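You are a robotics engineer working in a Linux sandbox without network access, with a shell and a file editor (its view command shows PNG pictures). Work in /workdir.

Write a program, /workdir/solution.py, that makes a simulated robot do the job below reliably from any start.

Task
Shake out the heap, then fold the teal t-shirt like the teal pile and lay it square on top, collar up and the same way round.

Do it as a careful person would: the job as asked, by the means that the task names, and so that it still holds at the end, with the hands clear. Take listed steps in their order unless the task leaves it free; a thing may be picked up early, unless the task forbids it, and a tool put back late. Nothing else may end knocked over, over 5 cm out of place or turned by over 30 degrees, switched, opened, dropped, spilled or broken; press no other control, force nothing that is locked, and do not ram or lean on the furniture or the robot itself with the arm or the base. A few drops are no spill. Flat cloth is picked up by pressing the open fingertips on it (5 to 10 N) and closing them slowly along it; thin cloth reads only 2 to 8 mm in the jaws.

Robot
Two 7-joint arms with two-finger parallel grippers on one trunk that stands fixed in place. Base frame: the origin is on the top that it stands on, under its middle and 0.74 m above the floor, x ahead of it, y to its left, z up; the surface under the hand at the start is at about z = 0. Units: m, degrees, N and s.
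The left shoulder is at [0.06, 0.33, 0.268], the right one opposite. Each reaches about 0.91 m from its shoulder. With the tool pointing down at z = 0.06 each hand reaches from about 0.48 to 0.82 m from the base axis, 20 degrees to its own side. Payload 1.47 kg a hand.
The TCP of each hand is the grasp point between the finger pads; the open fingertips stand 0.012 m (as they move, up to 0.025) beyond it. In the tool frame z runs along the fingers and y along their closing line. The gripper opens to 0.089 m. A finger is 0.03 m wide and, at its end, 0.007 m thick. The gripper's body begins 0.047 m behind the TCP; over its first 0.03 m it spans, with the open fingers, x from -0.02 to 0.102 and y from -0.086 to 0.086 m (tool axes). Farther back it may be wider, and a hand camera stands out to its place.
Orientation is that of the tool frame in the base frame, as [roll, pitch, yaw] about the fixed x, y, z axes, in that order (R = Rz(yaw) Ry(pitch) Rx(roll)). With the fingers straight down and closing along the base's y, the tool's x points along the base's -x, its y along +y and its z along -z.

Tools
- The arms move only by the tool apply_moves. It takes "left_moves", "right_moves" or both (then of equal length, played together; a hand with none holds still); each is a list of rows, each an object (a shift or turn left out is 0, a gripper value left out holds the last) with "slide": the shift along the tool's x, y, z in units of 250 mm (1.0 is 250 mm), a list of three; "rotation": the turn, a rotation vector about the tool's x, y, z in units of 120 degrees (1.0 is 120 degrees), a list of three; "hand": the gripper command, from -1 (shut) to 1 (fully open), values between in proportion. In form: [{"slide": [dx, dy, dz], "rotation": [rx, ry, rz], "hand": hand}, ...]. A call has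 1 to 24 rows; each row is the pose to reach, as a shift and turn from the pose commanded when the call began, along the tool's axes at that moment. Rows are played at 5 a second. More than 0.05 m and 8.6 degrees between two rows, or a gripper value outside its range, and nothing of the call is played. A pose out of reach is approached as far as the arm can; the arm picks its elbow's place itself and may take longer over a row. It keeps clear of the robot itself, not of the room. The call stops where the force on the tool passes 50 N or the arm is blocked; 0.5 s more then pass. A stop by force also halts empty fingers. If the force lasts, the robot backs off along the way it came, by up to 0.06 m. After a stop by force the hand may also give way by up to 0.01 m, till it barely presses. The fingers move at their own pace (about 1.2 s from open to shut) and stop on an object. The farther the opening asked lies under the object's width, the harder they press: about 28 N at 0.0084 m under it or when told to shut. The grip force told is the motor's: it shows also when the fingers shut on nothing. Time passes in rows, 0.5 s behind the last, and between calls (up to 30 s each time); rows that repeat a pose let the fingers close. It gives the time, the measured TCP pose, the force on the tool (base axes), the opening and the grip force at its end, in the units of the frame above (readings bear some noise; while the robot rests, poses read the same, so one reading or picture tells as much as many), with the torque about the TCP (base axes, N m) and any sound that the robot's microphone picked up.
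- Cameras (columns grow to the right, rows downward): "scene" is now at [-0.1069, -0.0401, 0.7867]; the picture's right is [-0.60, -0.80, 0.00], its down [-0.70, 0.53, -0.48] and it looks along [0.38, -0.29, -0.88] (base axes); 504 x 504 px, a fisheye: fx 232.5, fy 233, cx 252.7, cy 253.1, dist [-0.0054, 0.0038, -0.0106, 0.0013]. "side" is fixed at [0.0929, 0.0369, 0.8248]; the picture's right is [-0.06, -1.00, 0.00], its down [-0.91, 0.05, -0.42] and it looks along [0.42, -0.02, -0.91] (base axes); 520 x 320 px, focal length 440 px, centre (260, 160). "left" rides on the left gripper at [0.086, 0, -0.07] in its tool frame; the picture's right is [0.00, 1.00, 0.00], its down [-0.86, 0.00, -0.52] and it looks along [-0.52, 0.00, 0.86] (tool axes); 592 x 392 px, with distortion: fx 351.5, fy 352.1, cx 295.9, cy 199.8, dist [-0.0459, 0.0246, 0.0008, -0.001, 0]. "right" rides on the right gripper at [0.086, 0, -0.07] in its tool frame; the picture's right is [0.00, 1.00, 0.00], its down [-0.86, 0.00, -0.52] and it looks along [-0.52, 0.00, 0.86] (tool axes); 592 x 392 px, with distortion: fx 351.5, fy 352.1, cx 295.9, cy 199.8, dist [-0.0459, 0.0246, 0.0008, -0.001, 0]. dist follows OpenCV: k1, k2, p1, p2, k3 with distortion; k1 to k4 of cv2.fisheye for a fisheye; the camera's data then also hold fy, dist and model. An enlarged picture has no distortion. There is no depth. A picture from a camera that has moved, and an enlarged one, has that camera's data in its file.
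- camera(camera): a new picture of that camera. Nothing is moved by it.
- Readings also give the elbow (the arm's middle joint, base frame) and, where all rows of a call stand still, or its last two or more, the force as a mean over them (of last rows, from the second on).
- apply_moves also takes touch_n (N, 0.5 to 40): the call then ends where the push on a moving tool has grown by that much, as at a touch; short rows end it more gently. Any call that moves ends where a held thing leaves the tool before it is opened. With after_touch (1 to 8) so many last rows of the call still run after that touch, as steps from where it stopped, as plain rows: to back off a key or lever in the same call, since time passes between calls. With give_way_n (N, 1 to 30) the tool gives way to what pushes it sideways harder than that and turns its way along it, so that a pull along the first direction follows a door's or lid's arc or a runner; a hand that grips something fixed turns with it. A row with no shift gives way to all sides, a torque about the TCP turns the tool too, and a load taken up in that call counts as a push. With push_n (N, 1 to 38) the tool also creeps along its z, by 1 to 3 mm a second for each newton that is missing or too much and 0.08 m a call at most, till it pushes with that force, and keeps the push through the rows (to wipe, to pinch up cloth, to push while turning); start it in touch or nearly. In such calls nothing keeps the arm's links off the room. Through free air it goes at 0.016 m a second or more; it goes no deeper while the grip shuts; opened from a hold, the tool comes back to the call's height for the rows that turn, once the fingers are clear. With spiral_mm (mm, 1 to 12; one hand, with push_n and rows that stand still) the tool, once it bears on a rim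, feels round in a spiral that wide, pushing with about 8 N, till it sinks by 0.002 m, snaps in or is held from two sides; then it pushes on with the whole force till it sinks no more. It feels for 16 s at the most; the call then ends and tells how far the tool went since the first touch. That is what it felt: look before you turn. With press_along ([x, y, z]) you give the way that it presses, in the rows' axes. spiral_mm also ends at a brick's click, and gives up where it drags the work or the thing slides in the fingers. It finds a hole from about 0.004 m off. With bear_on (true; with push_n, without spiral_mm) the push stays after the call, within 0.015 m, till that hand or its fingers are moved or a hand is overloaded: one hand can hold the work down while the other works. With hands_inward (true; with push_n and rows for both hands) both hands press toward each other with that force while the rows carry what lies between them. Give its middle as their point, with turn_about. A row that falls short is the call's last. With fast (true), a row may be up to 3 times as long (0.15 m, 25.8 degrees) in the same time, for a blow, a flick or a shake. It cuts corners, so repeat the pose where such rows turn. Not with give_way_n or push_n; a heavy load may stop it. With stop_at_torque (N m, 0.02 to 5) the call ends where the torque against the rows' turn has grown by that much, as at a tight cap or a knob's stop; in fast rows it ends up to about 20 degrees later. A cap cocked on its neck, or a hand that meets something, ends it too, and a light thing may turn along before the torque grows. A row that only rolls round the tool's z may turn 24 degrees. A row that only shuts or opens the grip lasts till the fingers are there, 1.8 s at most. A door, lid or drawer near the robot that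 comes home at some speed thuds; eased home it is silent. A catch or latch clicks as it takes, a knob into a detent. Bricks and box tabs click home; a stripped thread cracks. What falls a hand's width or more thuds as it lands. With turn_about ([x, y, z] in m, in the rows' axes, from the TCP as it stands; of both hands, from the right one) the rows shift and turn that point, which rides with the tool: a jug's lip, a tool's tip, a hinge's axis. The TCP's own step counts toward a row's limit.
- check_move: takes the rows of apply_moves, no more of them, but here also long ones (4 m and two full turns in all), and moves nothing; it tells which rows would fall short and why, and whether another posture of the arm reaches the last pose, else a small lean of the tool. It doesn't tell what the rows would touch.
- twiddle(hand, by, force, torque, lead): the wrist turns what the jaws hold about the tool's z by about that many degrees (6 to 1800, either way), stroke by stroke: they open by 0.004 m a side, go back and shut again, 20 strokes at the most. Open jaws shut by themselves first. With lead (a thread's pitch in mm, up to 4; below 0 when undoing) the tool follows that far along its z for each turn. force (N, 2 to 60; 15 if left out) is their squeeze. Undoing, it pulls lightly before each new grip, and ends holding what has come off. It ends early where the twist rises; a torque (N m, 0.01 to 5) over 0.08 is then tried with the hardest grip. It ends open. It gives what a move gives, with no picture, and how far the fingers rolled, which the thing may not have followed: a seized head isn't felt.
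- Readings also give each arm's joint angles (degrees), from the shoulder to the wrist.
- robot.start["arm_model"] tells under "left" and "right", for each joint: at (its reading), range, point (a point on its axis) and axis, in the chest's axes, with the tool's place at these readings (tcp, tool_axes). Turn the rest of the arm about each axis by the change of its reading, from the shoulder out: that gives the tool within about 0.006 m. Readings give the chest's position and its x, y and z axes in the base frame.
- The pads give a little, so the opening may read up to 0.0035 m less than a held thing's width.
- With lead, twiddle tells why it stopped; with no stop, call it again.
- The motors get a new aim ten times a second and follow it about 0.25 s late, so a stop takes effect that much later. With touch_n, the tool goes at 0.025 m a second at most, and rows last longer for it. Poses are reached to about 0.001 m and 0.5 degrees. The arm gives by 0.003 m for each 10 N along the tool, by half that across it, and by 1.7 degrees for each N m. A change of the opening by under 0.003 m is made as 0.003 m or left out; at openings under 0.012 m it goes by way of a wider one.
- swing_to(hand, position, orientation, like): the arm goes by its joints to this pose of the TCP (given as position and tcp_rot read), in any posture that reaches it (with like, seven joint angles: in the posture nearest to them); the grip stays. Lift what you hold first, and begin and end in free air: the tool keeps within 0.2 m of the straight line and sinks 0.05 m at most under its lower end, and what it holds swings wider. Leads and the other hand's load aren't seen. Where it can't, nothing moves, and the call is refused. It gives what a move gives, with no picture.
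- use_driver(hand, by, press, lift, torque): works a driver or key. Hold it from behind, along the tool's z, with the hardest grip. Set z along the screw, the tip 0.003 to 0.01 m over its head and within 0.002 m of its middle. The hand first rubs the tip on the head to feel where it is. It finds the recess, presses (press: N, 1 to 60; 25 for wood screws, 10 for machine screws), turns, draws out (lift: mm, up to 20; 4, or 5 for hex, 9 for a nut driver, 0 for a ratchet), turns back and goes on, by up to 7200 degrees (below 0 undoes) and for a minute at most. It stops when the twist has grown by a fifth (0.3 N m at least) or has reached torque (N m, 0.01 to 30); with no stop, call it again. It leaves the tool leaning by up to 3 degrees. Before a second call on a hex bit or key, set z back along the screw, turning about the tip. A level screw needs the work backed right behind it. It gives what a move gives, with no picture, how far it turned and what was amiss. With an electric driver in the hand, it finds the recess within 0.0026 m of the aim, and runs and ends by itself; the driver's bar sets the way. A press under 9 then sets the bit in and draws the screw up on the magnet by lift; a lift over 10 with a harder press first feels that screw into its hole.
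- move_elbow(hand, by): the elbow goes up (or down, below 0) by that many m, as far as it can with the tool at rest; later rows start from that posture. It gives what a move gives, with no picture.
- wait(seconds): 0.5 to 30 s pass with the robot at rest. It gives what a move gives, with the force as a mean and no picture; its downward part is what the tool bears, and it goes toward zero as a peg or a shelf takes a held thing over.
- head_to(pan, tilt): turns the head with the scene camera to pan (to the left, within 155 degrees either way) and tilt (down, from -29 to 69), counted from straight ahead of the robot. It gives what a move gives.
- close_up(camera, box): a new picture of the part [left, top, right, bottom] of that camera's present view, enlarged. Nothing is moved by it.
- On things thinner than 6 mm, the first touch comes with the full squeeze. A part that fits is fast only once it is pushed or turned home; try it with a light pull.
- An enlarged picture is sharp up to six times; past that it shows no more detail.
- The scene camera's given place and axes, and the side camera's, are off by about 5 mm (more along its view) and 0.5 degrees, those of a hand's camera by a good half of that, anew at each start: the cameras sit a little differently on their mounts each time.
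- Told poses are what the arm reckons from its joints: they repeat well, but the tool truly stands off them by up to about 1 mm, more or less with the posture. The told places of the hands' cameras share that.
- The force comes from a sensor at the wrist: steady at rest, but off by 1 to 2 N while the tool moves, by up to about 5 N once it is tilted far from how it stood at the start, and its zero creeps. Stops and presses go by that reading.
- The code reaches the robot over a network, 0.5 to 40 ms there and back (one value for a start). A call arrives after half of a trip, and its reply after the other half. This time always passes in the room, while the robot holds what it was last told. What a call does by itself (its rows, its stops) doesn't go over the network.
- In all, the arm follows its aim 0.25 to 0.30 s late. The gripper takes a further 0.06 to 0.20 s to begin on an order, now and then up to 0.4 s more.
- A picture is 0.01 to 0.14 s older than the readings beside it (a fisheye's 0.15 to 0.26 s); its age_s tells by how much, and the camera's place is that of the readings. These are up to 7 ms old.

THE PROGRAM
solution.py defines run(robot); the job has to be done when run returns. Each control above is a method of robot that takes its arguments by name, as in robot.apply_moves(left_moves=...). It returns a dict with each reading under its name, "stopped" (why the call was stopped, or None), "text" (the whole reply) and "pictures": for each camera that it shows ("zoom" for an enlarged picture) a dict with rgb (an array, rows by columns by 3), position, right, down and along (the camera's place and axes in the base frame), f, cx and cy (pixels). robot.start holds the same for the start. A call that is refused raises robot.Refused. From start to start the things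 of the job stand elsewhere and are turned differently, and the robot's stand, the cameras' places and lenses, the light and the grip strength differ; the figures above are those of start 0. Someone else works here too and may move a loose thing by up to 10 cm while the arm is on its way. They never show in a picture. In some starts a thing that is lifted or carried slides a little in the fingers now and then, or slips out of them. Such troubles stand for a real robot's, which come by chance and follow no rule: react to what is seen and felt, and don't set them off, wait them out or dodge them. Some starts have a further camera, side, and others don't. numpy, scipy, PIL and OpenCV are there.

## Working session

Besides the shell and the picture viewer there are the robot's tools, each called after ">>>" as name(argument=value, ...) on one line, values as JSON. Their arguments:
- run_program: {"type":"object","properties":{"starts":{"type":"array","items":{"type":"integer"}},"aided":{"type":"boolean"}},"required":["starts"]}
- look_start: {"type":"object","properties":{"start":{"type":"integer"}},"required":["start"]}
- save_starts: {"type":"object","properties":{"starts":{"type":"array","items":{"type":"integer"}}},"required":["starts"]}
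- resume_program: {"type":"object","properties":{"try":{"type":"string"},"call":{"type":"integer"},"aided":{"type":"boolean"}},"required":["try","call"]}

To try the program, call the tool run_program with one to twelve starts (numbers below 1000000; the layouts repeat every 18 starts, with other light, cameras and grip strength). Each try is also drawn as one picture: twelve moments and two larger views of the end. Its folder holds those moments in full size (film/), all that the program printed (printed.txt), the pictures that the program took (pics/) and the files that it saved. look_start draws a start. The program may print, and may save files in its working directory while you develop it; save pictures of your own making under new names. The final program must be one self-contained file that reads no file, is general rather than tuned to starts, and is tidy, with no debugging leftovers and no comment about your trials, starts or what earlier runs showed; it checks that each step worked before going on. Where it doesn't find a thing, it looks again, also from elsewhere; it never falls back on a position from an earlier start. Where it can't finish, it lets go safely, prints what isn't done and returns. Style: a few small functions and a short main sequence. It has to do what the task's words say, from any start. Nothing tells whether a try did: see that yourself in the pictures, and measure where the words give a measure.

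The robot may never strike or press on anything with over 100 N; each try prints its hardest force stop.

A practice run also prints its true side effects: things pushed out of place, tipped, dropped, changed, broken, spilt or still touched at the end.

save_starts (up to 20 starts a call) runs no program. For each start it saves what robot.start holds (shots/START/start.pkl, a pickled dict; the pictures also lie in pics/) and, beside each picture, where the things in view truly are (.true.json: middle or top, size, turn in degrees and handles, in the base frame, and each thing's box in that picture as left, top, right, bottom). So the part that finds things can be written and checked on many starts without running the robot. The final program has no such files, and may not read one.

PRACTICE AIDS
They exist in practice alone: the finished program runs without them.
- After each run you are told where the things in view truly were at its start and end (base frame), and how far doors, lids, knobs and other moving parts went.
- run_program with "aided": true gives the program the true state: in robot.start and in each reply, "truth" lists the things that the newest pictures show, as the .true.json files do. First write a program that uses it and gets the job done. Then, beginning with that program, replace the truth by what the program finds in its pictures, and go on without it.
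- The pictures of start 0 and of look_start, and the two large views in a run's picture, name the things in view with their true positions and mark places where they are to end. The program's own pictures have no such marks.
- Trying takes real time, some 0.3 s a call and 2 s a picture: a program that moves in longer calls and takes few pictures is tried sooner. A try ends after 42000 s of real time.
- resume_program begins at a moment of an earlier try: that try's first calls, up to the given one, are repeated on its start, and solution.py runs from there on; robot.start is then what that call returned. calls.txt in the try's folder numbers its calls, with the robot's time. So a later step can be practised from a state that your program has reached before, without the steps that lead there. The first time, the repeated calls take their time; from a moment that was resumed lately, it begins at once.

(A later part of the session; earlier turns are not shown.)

```bash
cd /workdir; cat dev/head.py dev/move.py
```

```text
"""Shake out the teal t-shirt, fold it like the teal pile and lay it on top of that pile.

The heap is taken by its outermost ends, shaken and laid down, which frees the hem. By the hem the shirt is
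shaken again and laid flat, face up. Both sides are tucked under, and the strip is lifted by its middle,
so that it hangs folded in two, and laid on the pile. Every step starts from a fresh look at the shirt.
"""
import cv2
import numpy as np
from scipy.spatial.transform import Rotation as Rot

HANDS = ('left', 'right')
SIDE = {'left': 1, 'right': -1}
SHOULDER = {'left': np.array([0.06, 0.33, 0.268]), 'right': np.array([0.06, -0.33, 0.268])}
PARK = {'left': np.array([0.33, 0.42, 0.30]), 'right': np.array([0.33, -0.54, 0.30])}       # out of the head's sight
READY = {'left': np.array([0.36, 0.17, 0.27]), 'right': np.array([0.40, -0.40, 0.27])}      # free air to turn the wrists in
FAST = 0.62          # m a second, for empty hands
TIP = 0.024          # fingertips beyond the TCP while the jaws are less than half open
THIN, THICK = 0.001, 0.0052       # least opening of jaws that hold any cloth, and of those that hold a tucked side as well
SPLAY = 6            # degrees by which hands that work close together lean apart, to keep the wrists clear
LIE = 30             # heading at which the flat shirt has its neck in reach of the left hand, its hem of the right


class Trouble(Exception):
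    """A step did not come out as it should."""


def unit(v):
    v = np.asarray(v, float)
    return v / max(np.linalg.norm(v), 1e-9)


def heading(v):
    return np.degrees(np.arctan2(v[1], v[0]))


def way(angle):
    return np.array([np.cos(np.radians(angle)), np.sin(np.radians(angle))])


def at(xy, z):
    return np.array([xy[0], xy[1], z], float)


# ---------------------------------------------------------------- moving

def needed_lean(hand, p, tilt):
    """By how much more the fingers must lean from or toward the shoulder (degrees, as a level vector) for easy reach."""
    d = p - SHOULDER[hand]
    extra = np.outer(np.arange(1, 340) // 2 * 0.5 * (-1) ** np.arange(339), unit(d[:2]))
    lean = np.radians(tilt + extra)
    angle = np.linalg.norm(lean, axis=1)
    fingers = np.c_[lean * np.sinc(angle / np.pi)[:, None], -np.cos(angle)]
    flange = d - 0.247 * fingers
    along = (flange * fingers).sum(1)
    aside = flange - along[:, None] * fingers
    wrist = flange - 0.076 * aside / np.linalg.norm(aside, axis=1)[:, None]
    span = np.linalg.norm(wrist, axis=1)
    fault = np.maximum(abs(span - 0.4) - 0.235, 0) + np.maximum(0.12 - wrist[:, :2] @ unit(d[:2]), 0)
    return extra[np.argmin(fault)]


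def tool_rotation(hand, pose):
    """pose: x, y, z, yaw, tilt x, tilt y. At yaw 0 the fingers close along y and the camera is on the robot's side."""
    lean = pose[4:6] + needed_lean(hand, pose[:3], pose[4:6])
    return Rot.from_rotvec([lean[1], -lean[0], 0], degrees=True) * Rot.from_euler('yz', [180, pose[3]], degrees=True)


def yaw_at(hand, xy, wrist):
    """The yaw that the hand has at xy with its last joint at the angle wrist."""
    return wrist + heading(xy[:2] - SHOULDER[hand][:2]) + 180 * SIDE[hand]


def to(p=None, yaw=None, tilt=None, grip=None):
    """A waypoint; what is left out stays as it is."""
    return p, yaw, tilt, grip


class Arms:
    """Moves both hands along waypoints given in the base frame."""

    def __init__(self, robot):
        self.robot = robot
        self.reply = robot.start
        self.pose = {h: np.r_[self.position(h), (self.reply[h + '_tcp_rot'][2] + 360) % 360 - 180, 0, 0] for h in HANDS}

    def position(self, hand):
        return np.array(self.reply[hand + '_position'], float)

    def rotation(self, hand):
        return Rot.from_euler('xyz', self.reply[hand + '_tcp_rot'], degrees=True)

    def opening(self, hand):
        return self.reply[hand + '_gripper_width']

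    def holds(self, hand):
        return THIN < self.opening(hand) < 0.02

    def rows(self, hand, steps):
        p0, back = self.position(hand), self.rotation(hand).inv()
        rows = []
        for pose, grip in steps:
            row = {'slide': (back.apply(pose[:3] - p0) / 0.25).tolist(),
                   'rotation': ((back * tool_rotation(hand, pose)).as_rotvec(degrees=True) / 120).tolist()}
            if grip is not None:
                row['hand'] = float(np.clip(grip / 0.0445 - 1, -1, 1))
            rows.append(row)
        return rows

    def play(self, steps, **options):
        """steps: for each hand a list of (pose, grip), one a row."""
        while steps:
            count = min(24, len(next(iter(steps.values()))))
            for h, todo in steps.items():
                back = self.rotation(h).inv()
                far = [k for k, (pose, _) in enumerate(todo[:count]) if (back * tool_rotation(h, pose)).magnitude() > 2.0]
                count = max(1, min([count] + far))
            self.reply = self.robot.apply_moves(**{h + '_moves': self.rows(h, s[:count]) for h, s in steps.items()}, **options)
            for h in steps:
                self.pose[h] = steps[h][count - 1][0].copy()
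            short = [line for line in self.reply['text'].splitlines() if 'out of reach' in line]
            miss = max(np.linalg.norm(self.position(h) - self.pose[h][:3]) for h in steps)
            if self.reply['stopped'] or (short and miss > 0.01):
                for h in steps:
                    self.settle(h)
                if 'touch_n' in options:
                    return
                raise Trouble(self.reply['stopped'] or short[0])
            steps = {h: s[count:] for h, s in steps.items() if s[count:]}

    def settle(self, hand):
        """Take the measured pose as the planned one."""
        rot, pose = self.rotation(hand), self.pose[hand]
        fingers = rot.apply([0, 0, 1])
        lean = unit(fingers[:2]) * np.degrees(np.arccos(np.clip(-fingers[2], -1, 1)))
        upright = Rot.from_rotvec([-lean[1], lean[0], 0], degrees=True) * rot
        yaw = heading(upright.apply([-1, 0, 0]))
        p = self.position(hand)
        self.pose[hand] = np.r_[p, pose[3] + (yaw - pose[3] + 180) % 360 - 180, lean]

    def swing(self, hand, p, yaw):
        """Go by the joints to the plain posture, elbow up, with the hand at p and turned as near to yaw as the wrist allows."""
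        side, reach = SIDE[hand], heading(p - SHOULDER[hand])
        wrist = np.clip(yaw - yaw_at(hand, p, 0), -165, 165)
        pose = np.r_[p, yaw_at(hand, p, wrist), 0, 0]
        self.reply = self.robot.swing_to(hand=hand, position=p.tolist(), like=[-side * reach, -25, 0, 140, 0, 65, float(side * wrist)],
                                         orientation=tool_rotation(hand, pose).as_euler('xyz', degrees=True).tolist())
        self.pose[hand] = pose

    def move(self, speed=0.22, ease=0, touch=None, **ways):
        """From waypoint to waypoint, the hands together, at about that many m a second.

        With ease (seconds) the hands gather and lose speed gradually and pass through the waypoints.
        With touch they stop short where they meet with that many N."""
        ways = {h: w if isinstance(w, list) else [w] for h, w in ways.items()}
        options = {'touch_n': touch} if touch else {'fast': True} if speed > 0.24 else {}
        turn = np.clip(speed * 34, 7.2, 22)
        poses = {h: [self.pose[h]] for h in ways}
        grips = {h: [None] for h in ways}
        for h in ways:
            for p, yaw, tilt, grip in ways[h]:
                last = poses[h][-1]
                goal = np.r_[last[:3] if p is None else p, last[3] if yaw is None else yaw, last[4:] if tilt is None else tilt]
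                poses[h] += list(np.linspace(last, goal, 13)[1:])
                grips[h] += [grip] * 12
        cost = 1e-6
        for h in ways:
            poses[h] = np.array(poses[h])
            rots = Rot.concatenate([tool_rotation(h, q) for q in poses[h]])
            cost = np.maximum(cost, np.degrees((rots[:-1].inv() * rots[1:]).magnitude()) / turn)
            cost = np.maximum(cost, np.linalg.norm(np.diff(poses[h][:, :3], axis=0), axis=1) * 5 / speed)
        total = np.r_[0, np.cumsum(cost)]
        if ease:
            pace = np.cumsum(np.convolve(np.ones(int(np.ceil(total[-1]))), np.ones(int(ease * 5))))
            marks = pace / pace[-1] * total[-1]
        else:
            marks = np.concatenate([np.linspace(a, b, max(1, int(np.ceil(b - a - 1e-3))) + 1)[1:]
                                    for a, b in zip(total[:-1:12], total[12::12])])
        places = np.interp(marks, total, np.arange(len(total)))
        self.play({h: [(np.array([np.interp(k, np.arange(len(total)), column) for column in poses[h].T]), grips[h][int(np.ceil(k - 1e-6))])
                       for k in places] for h in ways}, **options)

    def park(self, hands=HANDS):
        self.move(FAST, **{h: [to(at(self.pose[h], max(0.16, self.pose[h][2]))), to(PARK[h], tilt=(0, 0))] for h in hands})

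    def best_yaw(self, hand, closing, stations, camera=None):
        """A yaw whose jaws close along the heading closing and that suits the wrist at all stations (place, turn)."""
        def cost(yaw):
            wrist = max(abs(yaw + turn - yaw_at(hand, xy, 0)) for xy, turn in stations)
            wrong_side = camera is not None and way(yaw + 180) @ camera < 0
            return 0.3 * abs(yaw - self.pose[hand][3]) + wrist + 20 * max(wrist - 155, 0) + 5000 * wrong_side
        return min((closing - 90 + 180 * k for k in range(-4, 5)), key=cost)

    def together(self, half, path, wrists=None, splay=0, grip=None, **pace):
        """Move the hands as a pair along path: (middle, height, heading from right hand to left[, tilt]).

        They stay half from the middle and turn with the heading, or else keep the given wrist angles."""
        start = (heading(self.pose['left'] - self.pose['right']) + 90) % 360 - 90
        ways = {h: [] for h in HANDS}
        for middle, z, across, *tilt in path:
            for h in HANDS:
                p = at(middle + SIDE[h] * half * way(across), z)
                yaw = yaw_at(h, p, wrists[h]) if wrists else self.pose[h][3] + across - start
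                ways[h].append(to(p, yaw, tilt[0] - SIDE[h] * splay * way(across) if tilt else None, grip))
        self.move(**pace, **ways)

    def carry(self, *route, **options):
        self.together(*route, **options)
        self.check_hold()

    def half(self):
        return np.linalg.norm(self.pose['left'][:2] - self.pose['right'][:2]) / 2

    def shake(self):
        jerks = [(0.05, -0.08), (-0.03, 0)] * 2 + [(0, 0)]
        self.play({h: [(self.pose[h] + [x, 0, z, 0, 0, 0], None) for x, z in jerks] for h in HANDS}, fast=True)
        self.check_hold()

    def check_hold(self):
        if not all(self.holds(h) for h in HANDS):
            raise Trouble('the shirt has slipped out of a hand')

    def release(self, opening=0.03):
        self.move(**{h: [to(grip=opening), to(self.pose[h][:3] + [0, 0, 0.04])] for h in HANDS})
```

```bash
cd /workdir; cat dev/see.py
```

```text
# ---------------------------------------------------------------- seeing

CELL = 0.002         # pictures are laid out on a level grid of such cells
GRID = np.array([0.08, -0.62]) + CELL * np.indices((390, 580)).transpose(1, 2, 0)
FLAT = 0.004         # height of cloth that lies flat on the table


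def project(picture, points):
    """Pixels at which points of the base frame show."""
    x, y, z = ((points - picture['position']) @ np.array(picture[axis]) for axis in ('right', 'down', 'along'))
    x, y = x / np.maximum(z, 1e-3), y / np.maximum(z, 1e-3)
    if picture.get('dist') is not None:
        k1, k2, p1, p2, k3 = picture['dist']
        r = np.minimum(x * x + y * y, 1.5)
        radial = 1 + r * (k1 + r * (k2 + r * k3))
        x, y = x * (radial + 2 * p1 * y + 2 * p2 * x) + p2 * r, y * (radial + 2 * p2 * x + 2 * p1 * y) + p1 * r
    return np.stack([picture['f'] * x + picture['cx'], picture.get('fy', picture['f']) * y + picture['cy']], -1)


def grown(mask, by):
    return cv2.distanceTransform((~mask).astype(np.uint8), cv2.DIST_L2, 5) * CELL <= by


def around(xy, radius):
    return ((GRID - xy) ** 2).sum(-1) < radius ** 2


class View:
    """The upper share of a picture as it lies on the level plane at height z."""

    def __init__(self, picture, z=FLAT, share=1.0):
        rgb = cv2.GaussianBlur(picture['rgb'][:int(share * len(picture['rgb']))].astype(np.float32), (0, 0), 0.8)
        pixels = project(picture, np.dstack([GRID, np.full(GRID.shape[:2], z)])).astype(np.float32)
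        self.rgb = cv2.remap(rgb, pixels, None, cv2.INTER_LINEAR)
        self.seen = ((pixels > 1) & (pixels < np.array(rgb.shape[1::-1]) - 2)).all(-1)
        r, g, b = np.moveaxis(self.rgb, -1, 0)
        self.teal = (g > 1.22 * r + 2) & (g > 0.7 * b)
        self.yellow = (g > 1.8 * b + 10) & (r > 0.95 * g) & (r < 1.55 * g)

    def garments(self, without=False):
        """The pieces of teal cloth in view, the largest first."""
        cloth = ((self.teal | self.yellow) & ~np.array(without)).astype(np.uint8)
        cloth = cv2.morphologyEx(cv2.medianBlur(cloth, 3), cv2.MORPH_CLOSE, np.ones((5, 5)))
        contours = sorted(cv2.findContours(cloth, cv2.RETR_EXTERNAL, cv2.CHAIN_APPROX_NONE)[0], key=cv2.contourArea, reverse=True)
        found = [Garment(self, c) for c in contours if cv2.contourArea(c) * CELL ** 2 > 0.012]
        return [g for g in found if self.teal[g.mask].mean() > 0.5]


def motif_of(yellow):
    """Middle and area of the print whose yellow cells are given."""
    points = GRID[cv2.medianBlur(yellow.astype(np.uint8), 3) > 0].astype(np.float32)
    if len(points) > 50:
        points = points[np.linalg.norm(points - np.median(points, 0), axis=1) < 0.08]
    if len(points) <= 50:
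        return None, 0.0
    moments = cv2.moments(cv2.convexHull(points / CELL))
    return np.array([moments['m10'], moments['m01']]) / max(moments['m00'], 1) * CELL, moments['m00'] * CELL ** 2


class Garment:
    """A piece of cloth in a view: its outline, its middle, and its print as far as that shows."""

    def __init__(self, view, contour):
        self.view = view
        self.mask = cv2.drawContours(np.zeros(view.teal.shape, np.uint8), [contour], 0, 1, -1) > 0
        self.outline = GRID[contour[:, 0, 1], contour[:, 0, 0]]
        self.middle, self.area = GRID[self.mask].mean(0), self.mask.sum() * CELL ** 2
        self.motif, self.motif_area = motif_of(view.yellow & self.mask)

    def box(self):
        """Middle, sides and heading of the first side of the smallest rectangle round it."""
        return cv2.minAreaRect(self.outline.astype(np.float32))

    def ends(self, direction=None):
        """Two spots just inside its outermost ends, in that direction or else on its longest diameter."""
        hull = cv2.convexHull(self.outline.astype(np.float32))[:, 0]
        between = hull[:, None] - hull
        spans = np.linalg.norm(between, axis=2) if direction is None else between @ direction
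        tips = hull[list(divmod(spans.argmax(), len(hull)))]
        return [tip + 0.023 * unit(GRID[self.mask & around(tip, 0.03)].mean(0) - tip) for tip in tips]

    def pairs(self):
        """Pairs of spots to spread it by: its ends while it is bunched up, else one of them and the corner between."""
        first, last = self.ends()
        aside = way(heading(last - first) + 90)
        corner = max(self.ends(aside), key=lambda spot: abs((spot - first) @ aside))
        return [(first, last)] if self.area < 0.06 else [(first, corner), (last, corner)]


class Body:
    """Hem and sides of a shirt that lies open, neck toward the heading angle; u runs to the neck and v to the left."""

    def __init__(self, outline, angle):
        for _ in range(3):
            self.along, self.across = way(angle), way(angle + 90)
            u, v = outline @ self.along, outline @ self.across
            lower = (u > u.min() + 0.05) & (u < u.min() + 0.55 * np.ptp(u))
            middle, half = (v[lower].max() + v[lower].min()) / 2, np.ptp(v[lower]) / 2
            hem = (u < u.mean()) & (abs(v - middle) < half - 0.035)
            edges = [(v[hem], u[hem])] + [(u[lower & (side * (v - middle) > 0)], v[lower & (side * (v - middle) > 0)]) for side in (1, -1)]
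            if min(len(a) for a, _ in edges) < 20:
                self.fault = np.inf
                return
            lines = [np.polyfit(a, b, 1) for a, b in edges]
            angle += np.degrees(np.arctan(lines[1][0] + lines[2][0])) / 2
        self.hem, self.sides = lines[0], {1: lines[1], -1: lines[2]}
        self.u, self.v, self.length = u, v, np.ptp(u)
        self.width = np.linalg.norm(self.corner(1) - self.corner(-1))
        self.fault = (np.mean([np.std(b - np.polyval(line, a)) for (a, b), line in zip(edges, lines)])
                      + 0.01 * abs(lines[0][0]) + 0.01 * abs(lines[1][0] - lines[2][0]))

    def point(self, u, v):
        return u * self.along + v * self.across

    def peak(self, points, near):
        """The corner of the collar: where the cloth goes farthest toward the neck, about in line with near."""
        points = points[abs((points - near) @ self.across) < 0.025]
        if not len(points):
            raise Trouble('the collar is not to be seen')
        return points[points @ self.along > (points @ self.along).max() - 0.004].mean(0)

    def middle_at(self, u):
        v = self.v[abs(self.u - u) < 0.015]
        return self.point(u, (v.max() + v.min()) / 2)

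    def corner(self, side):
        (a, b), (c, d) = self.hem, self.sides[side]
        u = (a * d + b) / (1 - a * c)
        return self.point(u, c * u + d)


def camera_error(reply, hand, pictures):
    """How far the hand's camera sits off its told place (in its own axes), by where the open fingers show.

    The last picture belongs to reply; the others, of other backgrounds, help to tell the fingers from dark things."""
    picture = pictures[-1]
    bright = cv2.GaussianBlur(np.max([p['rgb'].max(2) for p in pictures], 0).astype(np.float32), (0, 0), 1)
    dark = np.clip(3 - bright / (np.percentile(bright, 3) + 1), -1, 1).astype(np.float32)
    tool = Rot.from_euler('xyz', reply[hand + '_tcp_rot'], degrees=True)
    half = reply[hand + '_gripper_width'] / 2
    slopes, shifts = [], []
    for side in (1, -1):
        finger = reply[hand + '_position'] + tool.apply(
            [(x, side * (half + y), z) for x in (0.015, -0.015) for y in (0, 0.008) for z in (0.012, -0.02)])
        pixels = project(picture, finger)
        shape = cv2.fillConvexPoly(np.zeros_like(dark), cv2.convexHull(np.round(pixels).astype(np.int32)), 1)
        shape = 2 * shape - cv2.dilate(shape, np.ones((13, 13)))
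        u, v = np.round(pixels[0]).astype(int)
        score = cv2.matchTemplate(dark[v - 38:v + 93, u - 68:u + 68], shape[v - 10:v + 65, u - 40:u + 40], cv2.TM_CCORR)
        shifts += list(np.array(cv2.minMaxLoc(score)[3]) - 28)
        slopes += list((project(picture, finger[0] - 0.001 * camera_axes(picture)) - pixels[0]).T / 0.001)
    error, misfit = np.linalg.lstsq(np.array(slopes), np.array(shifts, float), rcond=None)[:2]
    return error if misfit.sum() < 16 else np.zeros(3)


def camera_axes(picture):
    return np.array([picture[axis] for axis in ('right', 'down', 'along')])


def find_body(garment, pile):
    """The best fit of hem and sides, or None where the shirt lies open neither in its width nor in its length."""
    fits = [b for b in (Body(garment.outline, angle) for angle in range(0, 360, 15)) if b.fault < 0.008]
    fits = [b for b in fits if 0.8 < b.width / pile.width < 2.1 and (b.width > 1.55 * pile.width or b.length > 1.75 * pile.length)]
    if garment.motif is not None:
        fits = [b for b in fits if (garment.motif - b.corner(1)) @ b.along > 0.52 * b.length]
    return min(fits, key=lambda b: b.fault, default=None)


def offset(view, guide, spot, radius):
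    """The shift from where the guide view has the cloth round spot to where this view has it, and how well they then agree."""
    near = view.seen & around(spot, radius)
    if near.sum() * CELL ** 2 < radius ** 2:
        return np.zeros(2), 0.0
    j, i, wide, high = cv2.boundingRect(near.astype(np.uint8))
    span = 18
    patch = (near * (2.0 * view.teal - 1)).astype(np.float32)[i:i + high, j:j + wide]
    field = np.pad(2.0 * guide.teal - 1, span).astype(np.float32)[i:i + high + 2 * span, j:j + wide + 2 * span]
    shifts = (span - np.indices((2 * span + 1,) * 2).reshape(2, -1).T) * CELL
    score = cv2.matchTemplate(field, patch, cv2.TM_CCORR).ravel() / near.sum() - 0.3 * np.linalg.norm(shifts, axis=1)
    return shifts[score >= score.max() - 0.002].mean(0), score.max()
```

```bash
cd /workdir; cat dev/steps.py; cat dev/var.py; cat dev/wrap.py
```

```text
class Eyes:
    """Takes pictures, with the cameras' places corrected."""

    def __init__(self, arms):
        self.arms, self.robot = arms, arms.robot
        self.pan, self.head_error, self.error = None, np.zeros(3), {}
        for h in HANDS:
            pictures = [self.robot.start['pictures'][h], self.robot.camera(camera=h)['pictures'][h]]
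            self.error[h] = camera_error(arms.reply, h, pictures)

    def head(self):
        lens = self.robot.start['pictures']['scene']
        box = [round(lens[centre] + side * 0.465 * lens['f']) for side in (-1, 1) for centre in ('cx', 'cy')]
        picture = self.robot.close_up(camera='scene', box=box)['pictures']['zoom']
        return dict(picture, position=picture['position'] + self.head_error)

    def survey(self):
        """Pictures by the head, looking ahead and then to either side, for as long as more are asked for."""
        for pan in (-3, -25, 20):
            if pan != self.pan:
                self.pan, self.arms.reply = pan, self.robot.head_to(pan=pan, tilt=58)
            yield self.head()

    def hand(self, hand):
        picture = self.robot.camera(camera=hand)['pictures'][hand]
        return dict(picture, position=picture['position'] + self.error[hand] @ camera_axes(picture))

    def from_above(self, xy, height, lean):
        """A picture by the left hand's camera from that place; the more the fingers lean, the steeper it looks down."""
        p = at(xy, height) - Rot.from_euler('y', -lean, degrees=True).apply([0.086, 0, 0.07])
        self.arms.move(FAST, left=[to(p, 180, (lean, 0), 0.089), to(), to()])
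        return self.hand('left')


def nearest(picture, z, xy):
    garments = [g for g in View(picture, z).garments() if np.linalg.norm(g.middle - xy) < 0.2]
    if not garments:
        raise Trouble('the teal cloth is not where it was seen')
    return min(garments, key=lambda g: np.linalg.norm(g.middle - xy))


class Pile:
    """The folded shirts, measured from above and then followed in the head's pictures."""

    def __init__(self, eyes, xy):
        self.eyes = eyes
        head = eyes.head()
        pictures = [eyes.from_above(xy + (0.11, aside), 0.44, 8) for aside in (0.14, 0)]
        motifs = [nearest(p, 0, xy).motif for p in pictures]
        if any(m is None for m in motifs):
            raise Trouble('the print on the pile does not show')
        rays = [(m - p['position'][:2]) / p['position'][2] for m, p in zip(motifs, pictures)]
        self.height = (motifs[0] - motifs[1]) @ (rays[0] - rays[1]) / np.sum((rays[0] - rays[1]) ** 2)
        top = nearest(pictures[1], self.height, xy)
        middle, sides, angle = top.box()
        quarter = max(range(4), key=lambda k: way(angle + 90 * k) @ (middle - top.motif))
        self.middle, self.motif, self.motif_area = np.array(middle), top.motif, top.motif_area
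        self.heading = heading(way(angle + 90 * quarter))
        self.length, self.width = sides[quarter % 2], sides[1 - quarter % 2]
        error = top.motif - nearest(head, self.height, xy).motif
        if np.linalg.norm(error) > 0.035:
            raise Trouble('the pile has been moved')
        eyes.head_error[:2] += error
        self.seen = nearest(dict(head, position=head['position'] + at(error, 0)), self.height, xy)

    def follow(self, head):
        """Take over where the head's picture has the pile, if it has been moved; tells whether it has."""
        shown = [g for g in View(head, self.height).garments() if abs(g.motif_area / self.seen.motif_area - 1) < 0.15]
        now = min(shown, key=lambda g: np.linalg.norm(g.motif - self.motif), default=None)
        if now is None or not 0.008 < np.linalg.norm(now.motif - self.motif) < 0.15:
            return False
        whole = abs(now.area / self.seen.area - 1) < 0.1
        turn = (now.box()[2] - self.seen.box()[2] + 45) % 90 - 45 if whole else 0
        arm = self.middle - self.motif
        self.middle = now.motif + np.linalg.norm(arm) * way(heading(arm) + turn)
        self.motif, self.heading, self.seen = now.motif, self.heading + turn, now if whole else self.seen
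        return True

    def covers(self, picture):
        """The cells of the table that it takes up or hides in that picture."""
        foot = np.array([self.middle + a * self.length / 2 * way(self.heading) + b * self.width / 2 * way(self.heading + 90)
                         for a in (1, -1) for b in (1, -1)])
        camera = picture['position']
        top = camera[:2] + (foot - camera[:2]) * camera[2] / (camera[2] - self.height)
        cells = np.round((np.r_[foot, top] - GRID[0, 0]) / CELL).astype(np.int32)[:, ::-1]
        return grown(cv2.fillConvexPoly(np.zeros(GRID.shape[:2], np.uint8), cv2.convexHull(cells.copy()), 1) > 0, 0.014)


def free_table(view, heap):
    """How far the bare table round the heap goes: to the left and right (y) and ahead (x)."""
    shade = np.log(cv2.GaussianBlur(view.rgb, (0, 0), 1) + 8)
    edges = (np.hypot(cv2.Sobel(shade, -1, 1, 0), cv2.Sobel(shade, -1, 0, 1)).max(2) > 0.45) & ~grown(heap.mask, 0.03)
    x, y = GRID[:, 0, 0], GRID[0, :, 1]
    beside = y[edges[(x > 0.3) & (x < 0.6)].sum(0) > 5]
    left, right = min(beside[beside > heap.middle[1]], default=y[-1]), max(beside[beside < heap.middle[1]], default=y[0])
    ahead = x[(edges[:, (y > right) & (y < left)].mean(1) > 0.5) & (x > 0.55)]
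    return left, right, min(ahead, default=x[-1])


# ---------------------------------------------------------------- the job

class Job:
    """Finds the pile and a place to work, and keeps an eye on the shirt."""

    def __init__(self, arms):
        self.arms = arms
        arms.move(FAST, left=[to(PARK['left'], 180), to()], right=[to(PARK['right']), to()])
        self.eyes = Eyes(arms)
        for head in self.eyes.survey():
            garments = View(head).garments()[:2]
            if len(garments) == 2:
                break
        else:
            raise Trouble('the heap and the pile are not both to be seen')
        pile, heap = sorted(garments, key=lambda g: np.prod(g.box()[1]) / g.area)
        self.pile = Pile(self.eyes, pile.middle)
        left, right, ahead = np.array(free_table(heap.view, heap)) + self.eyes.head_error[[1, 1, 0]]
        self.neck = np.array([np.clip(ahead - 0.1, 0.58, 0.645), np.clip(right + 0.378, -0.1, 0.05)])
        self.left = np.clip(left, self.neck[1] + 0.12, self.neck[1] + 0.16)

    def look(self):
        """The shirt as it lies on the table, and its body if it lies open."""
        self.arms.park()
        for head in self.eyes.survey():
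            self.pile.follow(head)
            for shirt in View(head).garments(self.pile.covers(head)):
                return shirt, find_body(shirt, self.pile)
        raise Trouble('the shirt is not to be seen')


def reach(spots):
    """How far the arms must reach for these spots, and how far across each other."""
    return max(np.linalg.norm(spots[h] - SHOULDER[h][:2]) for h in HANDS) + max(0, spots['right'][1] - spots['left'][1])


def approach(job, shirt, spots, yaws, opening, radius=0.13, slack=0):
    """Bring the hands over two spots of the shirt; tells just where these are, seen from close by, and gives the views."""
    arms, shifts, views = job.arms, {}, {}
    for h in HANDS:
        arms.swing(h, READY[h], yaws[h])
    arms.move(FAST, **{h: [to(at(spots[h], 0.17), yaws[h], (0, 0), opening), to()] for h in HANDS})
    for h in HANDS:
        picture = job.eyes.hand(h)
        views[h] = View(picture, share=0.57)
        views[h].seen &= ~job.pile.covers(picture)
        shifts[h], agreement = offset(views[h], shirt.view, spots[h], radius)
        if agreement < 0.55 or np.linalg.norm(shifts[h]) > 0.03:
            raise Trouble('the shirt has been moved')
    return {h: spots[h] + shifts[h] * (np.linalg.norm(shifts[h]) > slack) for h in HANDS}, views


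def pinch(arms, spots, opening, thickness=THIN):
    """Press the open fingertips on the cloth and close them; again and wider where they take too little."""
    arms.move(FAST, **{h: [to(at(spots[h], TIP + 0.045))] * 2 for h in spots})
    short = list(spots)
    for width, least in ((opening, thickness), (opening + 0.01, THIN), (opening + 0.02, THIN)):
        arms.move(**{h: [to(grip=width), to(at(spots[h], TIP + 0.015))] for h in short})
        arms.play({h: [(arms.pose[h], w) for w in [width] * 6 + [0]] for h in short}, push_n=7.5)
        for h in short:
            arms.pose[h][2] = arms.position(h)[2]
        short = [h for h in short if not (arms.holds(h) and arms.opening(h) > least)]
        if not short:
            return
    raise Trouble('the cloth did not come between the fingers')


def shake_out(job, shirt, body):
    """Shake the shirt by its outermost ends and lay it face up, with the hem where the hands can take it."""
    arms, y = job.arms, job.neck[1] - 0.115
    if max(shirt.box()[1]) < 0.3:
        arms.swing('left', READY['left'], 180)
        shirt = nearest(job.eyes.from_above(shirt.middle - (0.02, 0), 0.48, 22), FLAT, shirt.middle)
    pairs = [shirt.ends(body.across)] if body else shirt.pairs()
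    spots = min((dict(zip(HANDS, pair[::order])) for pair in pairs for order in (1, -1)), key=reach)
    wrists = {'left': 66, 'right': 140}
    spots, _ = approach(job, shirt, spots, {h: yaw_at(h, spots[h], wrists[h]) for h in HANDS}, 0.035, 0.05, 0.012)
    pinch(arms, spots, 0.035)
    widest = np.clip(arms.half(), 0.84 * job.pile.length, 0.23)
    arms.move(**{h: to(at(spots[h], 0.12)) for h in HANDS})
    arms.carry(min(arms.half() + 0.02, widest - 0.03), [((0.46, y), 0.40, 90)], wrists)
    arms.carry(widest, [((0.46, y), 0.40, 90)], wrists, touch=4)
    half = arms.half()
    arms.shake()
    shown = motif_of(View(job.eyes.head(), 0.31).yellow & around((0.5, y), 0.15))[1]
    if shown > 0.8 * job.pile.motif_area:
        arms.carry(half - 0.004, [((0.33, y), 0.31, 90), ((0.60, y), 0.07, 90)], wrists)
    else:
        hem = job.left - 0.05
        arms.carry(half - 0.012, [((0.43, hem - 0.08), 0.42, 140), ((0.41, hem), 0.41, 180)], wrists, ease=0.8)
        arms.carry(half - 0.014, [((0.41, hem), 0.35, 180), ((0.41, hem - 0.27), 0.08, 175)], wrists)
    arms.release(0.035)


def hem_corners(body):
    hem = unit(body.corner(1) - body.corner(-1))
    return {h: body.corner(SIDE[h]) + 0.015 * body.along - SIDE[h] * 0.018 * hem for h in HANDS}


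def lay_flat(job, shirt, body):
    """Shake the shirt by its hem corners and draw it out on the table, neck first."""
    arms, length, spots = job.arms, 2.12 * job.pile.length, hem_corners(body)
    start = (heading(spots['left'] - spots['right']) + 90) % 360 - 90
    turn = LIE + 90 - start

    def below_neck(distance, aside=0):
        return job.neck - distance * way(LIE) + aside * way(LIE + 90)

    yaws = {h: arms.best_yaw(h, start - 90, [(spots[h], 0)] + [(below_neck(d, SIDE[h] * 0.14), turn) for d in (0, length)]) for h in HANDS}
    spots, _ = approach(job, shirt, spots, yaws, 0.03)
    pinch(arms, spots, 0.03)
    half = arms.half()
    arms.carry(half, [((spots['left'] + spots['right']) / 2 + 0.1 * body.along, 0.25, start + 0.3 * turn),
                      (below_neck(0.22), 0.45, start + 0.7 * turn), (below_neck(0.22), 0.53, LIE + 90)])
    arms.shake()
    arms.carry(half, [(below_neck(-0.02), length + 0.025, LIE + 90, 25 * way(LIE))], speed=0.16, ease=1.1)
    arms.carry(half, [(below_neck(-0.01), length - 0.005, LIE + 90), (below_neck(length - 0.065), 0.075, LIE + 90, (0, 0)),
                      (below_neck(length - 0.02), TIP + 0.012, LIE + 90)])
    arms.release()


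def tuck(job, shirt, body, side):
    """Lift one side by its fold line till it hangs, and lay it down again outward, so that it ends up underneath."""
    arms, out, width = job.arms, side * body.across, job.pile.width
    if sticks_out(job, shirt, body, -side):
        line, pulls = width / 2 - 0.003, {'left': 0.065, 'right': 0.065}
        hem = (body.corner(1) + body.corner(-1)) / 2 + (width / 2 - 0.008) * out
    else:
        line, pulls = width / 2 - 0.001, {'left': 0.012, 'right': 0.004}
        hem = body.corner(-side) + (width - 0.02) * out
    near, far = (body.peak(shirt.outline, shirt.motif + s * 0.05 * out) for s in (1, -1))
    shoulder = (near + far) / 2 - 0.039 * body.along + line * out
    spots = {'left': shoulder, 'right': body.point(np.polyval(body.hem, hem @ body.across) + 0.022, hem @ body.across)}
    yaws = {h: arms.best_yaw(h, heading(out), [(spots[h] + v * out, 0) for v in (-0.12, 0, pulls[h])]) for h in HANDS}
    spots, views = approach(job, shirt, spots, yaws, 0.035)
    spots['left'] = shoulder - near + body.peak(GRID[views['left'].teal & views['left'].seen], near + spots['left'] - shoulder)
    pinch(arms, spots, 0.035)
    lifts = {'left': 0.142, 'right': 0.11}
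    up = {h: [(-0.35 * z, 0.55 * z), (-0.85 * z, z)] for h, z in lifts.items()}
    down = {h: [(-0.7 * z, 0.75 * z), (-0.03, 0.025), (pulls[h], 0.012)] for h, z in lifts.items()}
    for path in (up, down):
        arms.move(0.15, **{h: [to(at(spots[h] + SIDE[h] * 0.003 * body.along + v * out, TIP + z)) for v, z in path[h]] for h in HANDS})
        arms.check_hold()
    arms.release()


def lift_strip(job, shirt, body):
    """Take the strip, with the sides under it, where it is to be folded, and lift it till both halves hang."""
    arms, pile = job.arms, job.pile
    middle = body.middle_at(shirt.motif @ body.along - (pile.length / 2 - np.linalg.norm(pile.middle - pile.motif)) - 0.014)
    across = heading(body.middle_at(body.u.max() - 0.05) - middle) + 93     # the right hand's pinch, made first, draws it askew
    aside = way(across)
    spots = {h: middle + SIDE[h] * 0.068 * aside for h in HANDS}
    yaws = {h: arms.best_yaw(h, across - 90, [(spots[h], 0), (pile.middle, pile.heading + 90 - across)], SIDE[h] * aside) for h in HANDS}
    middle = sum(approach(job, shirt, spots, yaws, 0.05)[0].values()) / 2
    left, right = middle + 0.05 * aside, middle - 0.05 * aside
    arms.move(FAST, right=to(at(right, 0.1)), left=to(at(left + 0.035 * aside, 0.15)))
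    pinch(arms, {'right': right}, 0.05, THICK)
    arms.move(right=to(at(right - 0.009 * aside, TIP + 0.01), tilt=(SPLAY + 7) * aside))
    pinch(arms, {'left': left}, 0.05, THICK)
    arms.carry(0.059, [(middle, TIP + z, across, (0, 0)) for z in (0.05, pile.height + pile.length + 0.055)], splay=SPLAY, speed=0.15, ease=0.8)


def stack(job):
    """Lay the hanging shirt on the pile, from the collar's edge to the fold's, and stroke the fold flat."""
    arms, pile = job.arms, job.pile
    edge, half = pile.length / 2, arms.half()

    def over_pile(along, z):
        """Where the fingertips are to be; both hands lean as the left one has to, so that they keep clear of each other."""
        p, aside = at(pile.middle + along * way(pile.heading), TIP + pile.height + z), way(pile.heading + 90)
        lean = needed_lean('left', p + at(half * aside, 0), -SPLAY * aside)
        return p[:2] - TIP * np.radians(lean), p[2], pile.heading + 90, lean

    for _ in range(3):
        arms.carry(half, [over_pile(edge + 0.04, pile.length + 0.03)], splay=SPLAY, speed=0.2, ease=0.8)
        if not pile.follow(job.eyes.head()):
            break
    arms.carry(half, [over_pile(edge + 0.035, pile.length - 0.01), over_pile(0.065 - edge, 0.05), over_pile(0.022 - edge, 0.024)],
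               splay=SPLAY, speed=0.15)
    arms.release(0.04)
    for grip in (0.04, 0):
        arms.together(half + 0.005, [over_pile(0.046 - edge, 0.065)], splay=SPLAY, grip=grip)
    arms.together(half + 0.005, [over_pile(0.046 - edge, 0.029), over_pile(0.014 - edge, 0.022), over_pile(0.014 - edge, 0.06)],
                  splay=SPLAY, speed=0.1)
    arms.together(half + 0.03, [over_pile(-0.04, 0.16)], splay=SPLAY, speed=FAST)


def faults(job):
    """What a look from above finds amiss with the shirt on the pile."""
    pile = job.pile
    job.arms.park(['right'])
    job.arms.swing('left', READY['left'], 180)
    top = nearest(job.eyes.from_above(pile.middle + (0.11, 0), 0.46, 8), pile.height + 0.025, pile.middle)
    job.arms.park()
    extent = abs((top.outline - pile.middle) @ np.array([way(pile.heading), way(pile.heading + 90)]).T).max(0)
    beyond = (extent - (pile.length / 2, pile.width / 2)).max()
    found = []
    if beyond > 0.02:
        found.append('it sticks out by %.1f cm' % (100 * beyond))
    if top.motif is None or np.linalg.norm(top.motif - pile.motif) > 0.025:
        found.append('its print is not over that of the pile')
    return found


def sticks_out(job, shirt, body, side):
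    """Whether that side of the shirt is still to be tucked under."""
    beyond = {s: (s * (body.v - shirt.motif @ body.across)).max() - job.pile.width / 2 for s in (1, -1)}
    return beyond[side] > 0.04 or (beyond[side] > beyond[-side] and sum(beyond.values()) > 0.04)


def next_step(job, stuck):
    """Do what the shirt needs next; tells whether it then lies on the pile."""
    shirt, body = job.look()
    spread = body is not None and body.length > 1.8 * job.pile.length
    if stuck or body is None or (spread and shirt.motif_area < 0.5 * job.pile.motif_area):
        shake_out(job, shirt, body)
    elif body.width > 1.55 * job.pile.width and not (spread and abs(heading(body.along) - LIE) < 20):
        (lay_flat if reach(hem_corners(body)) < 0.76 else shake_out)(job, shirt, body)
    elif sticks_out(job, shirt, body, 1):
        tuck(job, shirt, body, 1)
    elif sticks_out(job, shirt, body, -1):
        tuck(job, shirt, body, -1)
    else:
        lift_strip(job, shirt, body)
        stack(job)
        return True
    return False


def let_go(arms):
    """Lay out on the table whatever still hangs from the hands, open them and draw them back."""
    holding = [h for h in HANDS if arms.holds(h) and arms.pose[h][2] > 0.2]
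    try:
        for h in set(HANDS) - set(holding):
            arms.move(0.25, **{h: [to(grip=0.04), to(arms.pose[h][:3] + 0.12 * (SHOULDER[h] - arms.pose[h][:3]) + [0, 0, 0.03])]})
            arms.park([h])
        if holding:
            middle = np.mean([arms.pose[h][:3] for h in holding], 0)
            arms.move(0.25, **{h: [to(arms.pose[h][:3] - middle + p, tilt=(0, 0)) for p in ((0.3, -0.15, middle[2]), (0.6, -0.15, 0.08))] for h in holding})
    except (Trouble, arms.robot.Refused) as trouble:
        print('While letting go:', trouble)
    arms.reply = arms.robot.apply_moves(left_moves=[{'hand': 0}], right_moves=[{'hand': 0}])


def run(robot):
    arms, job, stacked, failures = Arms(robot), None, False, 0
    for _ in range(14):
        try:
            job = job or Job(arms)
            stacked = stacked or next_step(job, failures >= 2)
            if stacked:
                found = faults(job)
                print('Not done: the shirt is on the pile, but ' + ' and '.join(found) if found else 'The shirt lies folded on the pile.')
                return
            failures = 0
        except (Trouble, robot.Refused) as trouble:
            print('Trying again:', trouble)
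            failures += 1
            let_go(arms)
    print('Not done: how the shirt lies on the pile could not be checked.' if stacked else 'Not done: the shirt is not folded and not on the pile.')

VAR = {0: dict(slip=('shake_out', 3, ['left'])), 3: dict(slip=('lay_flat', 2, ['right'])), 8: dict(slip=('tuck', 1, ['left'])),
       1: dict(slip=('lift_strip', 1, ['left'])), 2: dict(slip=('tuck', 3, ['right'])), 11: dict(slip=('lay_flat', 2, ['left', 'right']))}


# ================================================================ development logging
import pickle, time, traceback
T0 = time.time()
_print = print
def print(*a):
    with open('log.txt', 'a') as f:
        _print(*a, file=f)
def R3(x):
    return np.round(np.array(x, float), 3).tolist()
class Proxy:
    def __init__(self, robot):
        self.r, self.start, self.Refused, self.n, self.truth, self.tag = robot, robot.start, robot.Refused, 0, robot.start.get('truth'), 'start'
    def __getattr__(self, name):
        def call(**kw):
            self.n += 1
            r = getattr(self.r, name)(**kw)
            if name in ('camera', 'close_up'):
                p = next(iter(r['pictures'].values()))
                self.truth = r.get('truth')
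                pickle.dump((p, self.truth, {k: v for k, v in STATE['arms'].reply.items() if k not in ('pictures', 'arm_model')}), open('s%03d_%s_%s.pkl' % (self.n, self.tag, kw['camera']), 'wb'))
            elif 'left_position' in r:
                print(' #%d %s%s t=%.1f real=%.0f' % (self.n, name[:5], ''.join(' ' + k for k in kw if k in ('push_n', 'fast')), r['time'], time.time() - T0),
                      *['| %s w=%.4f F=%s %s' % (R3(r[h + '_position']), r[h + '_gripper_width'], np.round(r[h + '_force']).astype(int).tolist(), np.round(r[h + '_joint angles']).astype(int).tolist()) for h in HANDS], r['stopped'] or '')
                for line in r['text'].splitlines():
                    if 'reach' in line or 'sound' in line or 'heard' in line:
                        print('    !!', line[:300])
            return r
        return call
STATE = {}
P = {}
LIMIT = 330
def logged(name, after=None):
    f = globals()[name]
    def g(*a, **k):
        if after is None:
            print('==', name, *[x for x in a if isinstance(x, (int, float))]); STATE['robot'].tag = name
        out = f(*a, **k)
        if after: after(out, *a)
        return out
    globals()[name] = g
for n in ('shake_out', 'lay_flat', 'tuck', 'lift_strip', 'stack', 'let_go'):
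    logged(n)
logged('offset', lambda o, *a: print('   offset', R3(o[0]), 'agreement %.2f' % o[1], 'spot', R3(a[2])))
logged('camera_error', lambda o, *a: print('   camera error', R3(o * 1000)))
logged('free_table', lambda o, *a: print('   free', R3(o)))
def thing(name):
    c = [t for t in (STATE['robot'].truth or []) if t['name'] == name]
    return max(c, key=lambda t: t['centre'][2]) if c else None
_look = Job.look
def look(job):
    STATE['robot'].tag = 'look'
    if 'job' not in STATE:
        STATE['job'] = job; p = job.pile
        print('PILE', R3(p.middle), R3([p.heading, p.length, p.width, p.height, p.motif_area * 100]), 'head error', R3(job.eyes.head_error), 'neck', R3(job.neck), 'left', R3(job.left), thing('folded teal t-shirt'))
    s, b = _look(job)
    if job.arms.reply['time'] > LIMIT:
        raise RuntimeError('time limit')
    text = 'LOOK area %.3f motif %s %.4f' % (s.area, s.motif is not None and R3(s.motif), s.motif_area)
    if b is not None:
        m = (s.middle if s.motif is None else s.motif) @ b.across
        text += ' fault %.4f w %.3f head %.1f len %.3f corners %s hem %s most %s' % (b.fault, b.width, heading(b.along), np.ptp(b.u), R3([b.corner(1), b.corner(-1)]), R3([b.corner(k) @ b.across - m for k in (1, -1)]), R3([b.v.max() - m, b.v.min() - m]))
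    print(text)
    t = thing('teal t-shirt')
    if t: print('    truth', {k: t[k] for k in ('own_corners', 'neck', 'top_z', 'lies_open')})
    return s, b
Job.look = look
_init = Arms.__init__
def init(self, robot):
    _init(self, robot); STATE['arms'] = self
Arms.__init__ = init
IDS = {0: [0.4493, 0.1116, 0.2817, 0.3525, -0.171, 0.3416], 1: [0.3374, 0.1991, 0.3409, 0.4472, -0.1194, 0.2699], 2: [0.3794, 0.0972, 0.3516, 0.3522, -0.1713, 0.3548], 3: [0.4471, 0.1196, 0.2644, 0.3343, -0.2045, 0.3672], 4: [0.377, 0.1064, 0.3706, 0.3363, -0.2008, 0.3724], 5: [0.3828, 0.0813, 0.3071, 0.348, -0.1794, 0.371], 6: [0.4452, 0.1273, 0.2731, 0.3628, -0.1473, 0.3148], 7: [0.3292, 0.2123, 0.3706, 0.4362, -0.1546, 0.2765], 8: [0.3859, 0.0686, 0.3318, 0.3697, -0.2784, 0.3023], 9: [0.377, 0.1056, 0.3497, 0.4062, -0.2219, 0.3019], 10: [0.4355, 0.1576, 0.2983, 0.4967, -0.336, 0.2717], 11: [0.4519, 0.0992, 0.2627, 0.3278, -0.2144, 0.362], 12: [0.4366, 0.1538, 0.282, 0.4063, -0.2208, 0.3146], 13: [0.3709, 0.1227, 0.3644, 0.3401, -0.1942, 0.3401], 14: [0.3826, 0.087, 0.3375, 0.3983, -0.2348, 0.3144], 15: [0.385, 0.0712, 0.3329, 0.3845, -0.2572, 0.3523], 16: [0.3864, 0.062, 0.3372, 0.3978, -0.2365, 0.2824], 17: [0.3703, 0.1279, 0.3047, 0.382, -0.2597, 0.2933]}
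def side_view(job, tag):
    arms, pile = job.arms, job.pile
    STATE['robot'].tag = tag
    back = arms.pose['right'].copy()
    out = way(pile.heading + 90)
    arms.move(FAST, right=[to(at(pile.middle - 0.2 * out + 0.02 * way(pile.heading), 0.2), tilt=40 * out), to(at(pile.middle - 0.17 * out + 0.02 * way(pile.heading), 0.115)), to(), to()])
    job.eyes.hand('right')
    arms.move(FAST, right=[to(at(arms.pose['right'], 0.2)), to(back[:3], tilt=back[4:])])
_faults = faults
def faults(job):
    side_view(job, 'peek'); STATE['robot'].tag = 'stack_faults'; print('== stack_faults')
    return _faults(job)
def pile_box(p):
    pic = STATE['robot'].camera(camera='scene')['pictures']['scene']
    u, v = project(dict(pic, dist=None), at(p.middle, 0.04))
    d = np.hypot(u - pic['cx'], v - pic['cy']); k = np.arctan(d / pic['f']) * pic['f'] / d
    u, v = pic['cx'] + k * (u - pic['cx']), pic['cy'] + k * (v - pic['cy'])
    return [int(u - 50), int(v - 50), int(u + 50), int(v + 50)]
def resumed(job, arms):
    job.arms = arms
    for h in HANDS:
        arms.pose[h][3] = yaw_at(h, arms.pose[h], SIDE[h] * arms.reply[h + '_joint angles'][6]) + (arms.pose[h][3] - yaw_at(h, arms.pose[h], SIDE[h] * arms.reply[h + '_joint angles'][6]) + 180) % 360 - 180
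    job.eyes = e = Eyes.__new__(Eyes); e.arms, e.robot, e.pan = arms, arms.robot, -3
    e.head_error, e.error = np.array(SAVED['head']), {h: np.array(v) / 1000 for h, v in zip(HANDS, SAVED['cams'])}
    job.pile = p = Pile.__new__(Pile); p.eyes = e
    p.middle = np.array(SAVED['middle']); p.heading, p.length, p.width, p.height, p.motif_area = SAVED['pile']; p.motif_area /= 100
    p.seen = nearest(e.head(), p.height, p.middle); p.motif = p.middle - 0.064 * way(p.heading)
    job.neck, job.left = np.array(SAVED['neck']), SAVED['left']
_check = Arms.check_hold
def check_hold(arms):
    tag = STATE['robot'].tag
    STATE[tag] = STATE.get(tag, 0) + 1
    if 'slip' in P and P['slip'][:2] == (tag, STATE[tag]):
        print('INJECTED SLIP', P['slip'])
        arms.move(**{h: [to(grip=0.03), to(), to(), to(), to(), to()] for h in P['slip'][2]})
        arms.move(**{h: [to(grip=0)] for h in P['slip'][2]})
    _check(arms)
Arms.check_hold = check_hold
_run = run
def run(robot):
    STATE['box'] = pile_box
    here = np.array(robot.start['left_position'] + robot.start['right_position'])
    sid = min(IDS, key=lambda i: np.abs(np.array(IDS[i]) - here).sum())
    P.update(VAR.get(sid, {})); print('VARIANT', sid, P)
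    if robot.start['time'] > 1:
        P.update(RES); print('RESUMED', P)
        robot.start['pictures'] = {'scene': robot.camera(camera='scene')['pictures']['scene']}
        Job.__init__ = resumed
    STATE['robot'] = Proxy(robot)
    try:
        _run(STATE['robot'])
    except Exception:
        print(traceback.format_exc()); _print(traceback.format_exc()[-600:])
    r = STATE['robot']; r.tag = 'end'
    if 'job' in STATE:
        p = STATE['job'].pile
        r.close_up(camera='scene', box=pile_box(p))
        S, T = thing('teal t-shirt'), thing('folded teal t-shirt')
        if S:
            loc = lambda q: R3([(q[:2] - p.middle) @ way(p.heading), (q[:2] - p.middle) @ way(p.heading + 90), q[2]])
            print('END neck', loc(S['neck']), 'corners', [loc(q) for q in S['corners']], 'own', [loc(q) for q in S['own_corners']], S['top_z'])
    _print(''.join(l for l in open('log.txt') if l.startswith(('Trying', 'Not', 'The shirt', 'END')))[-700:])
```

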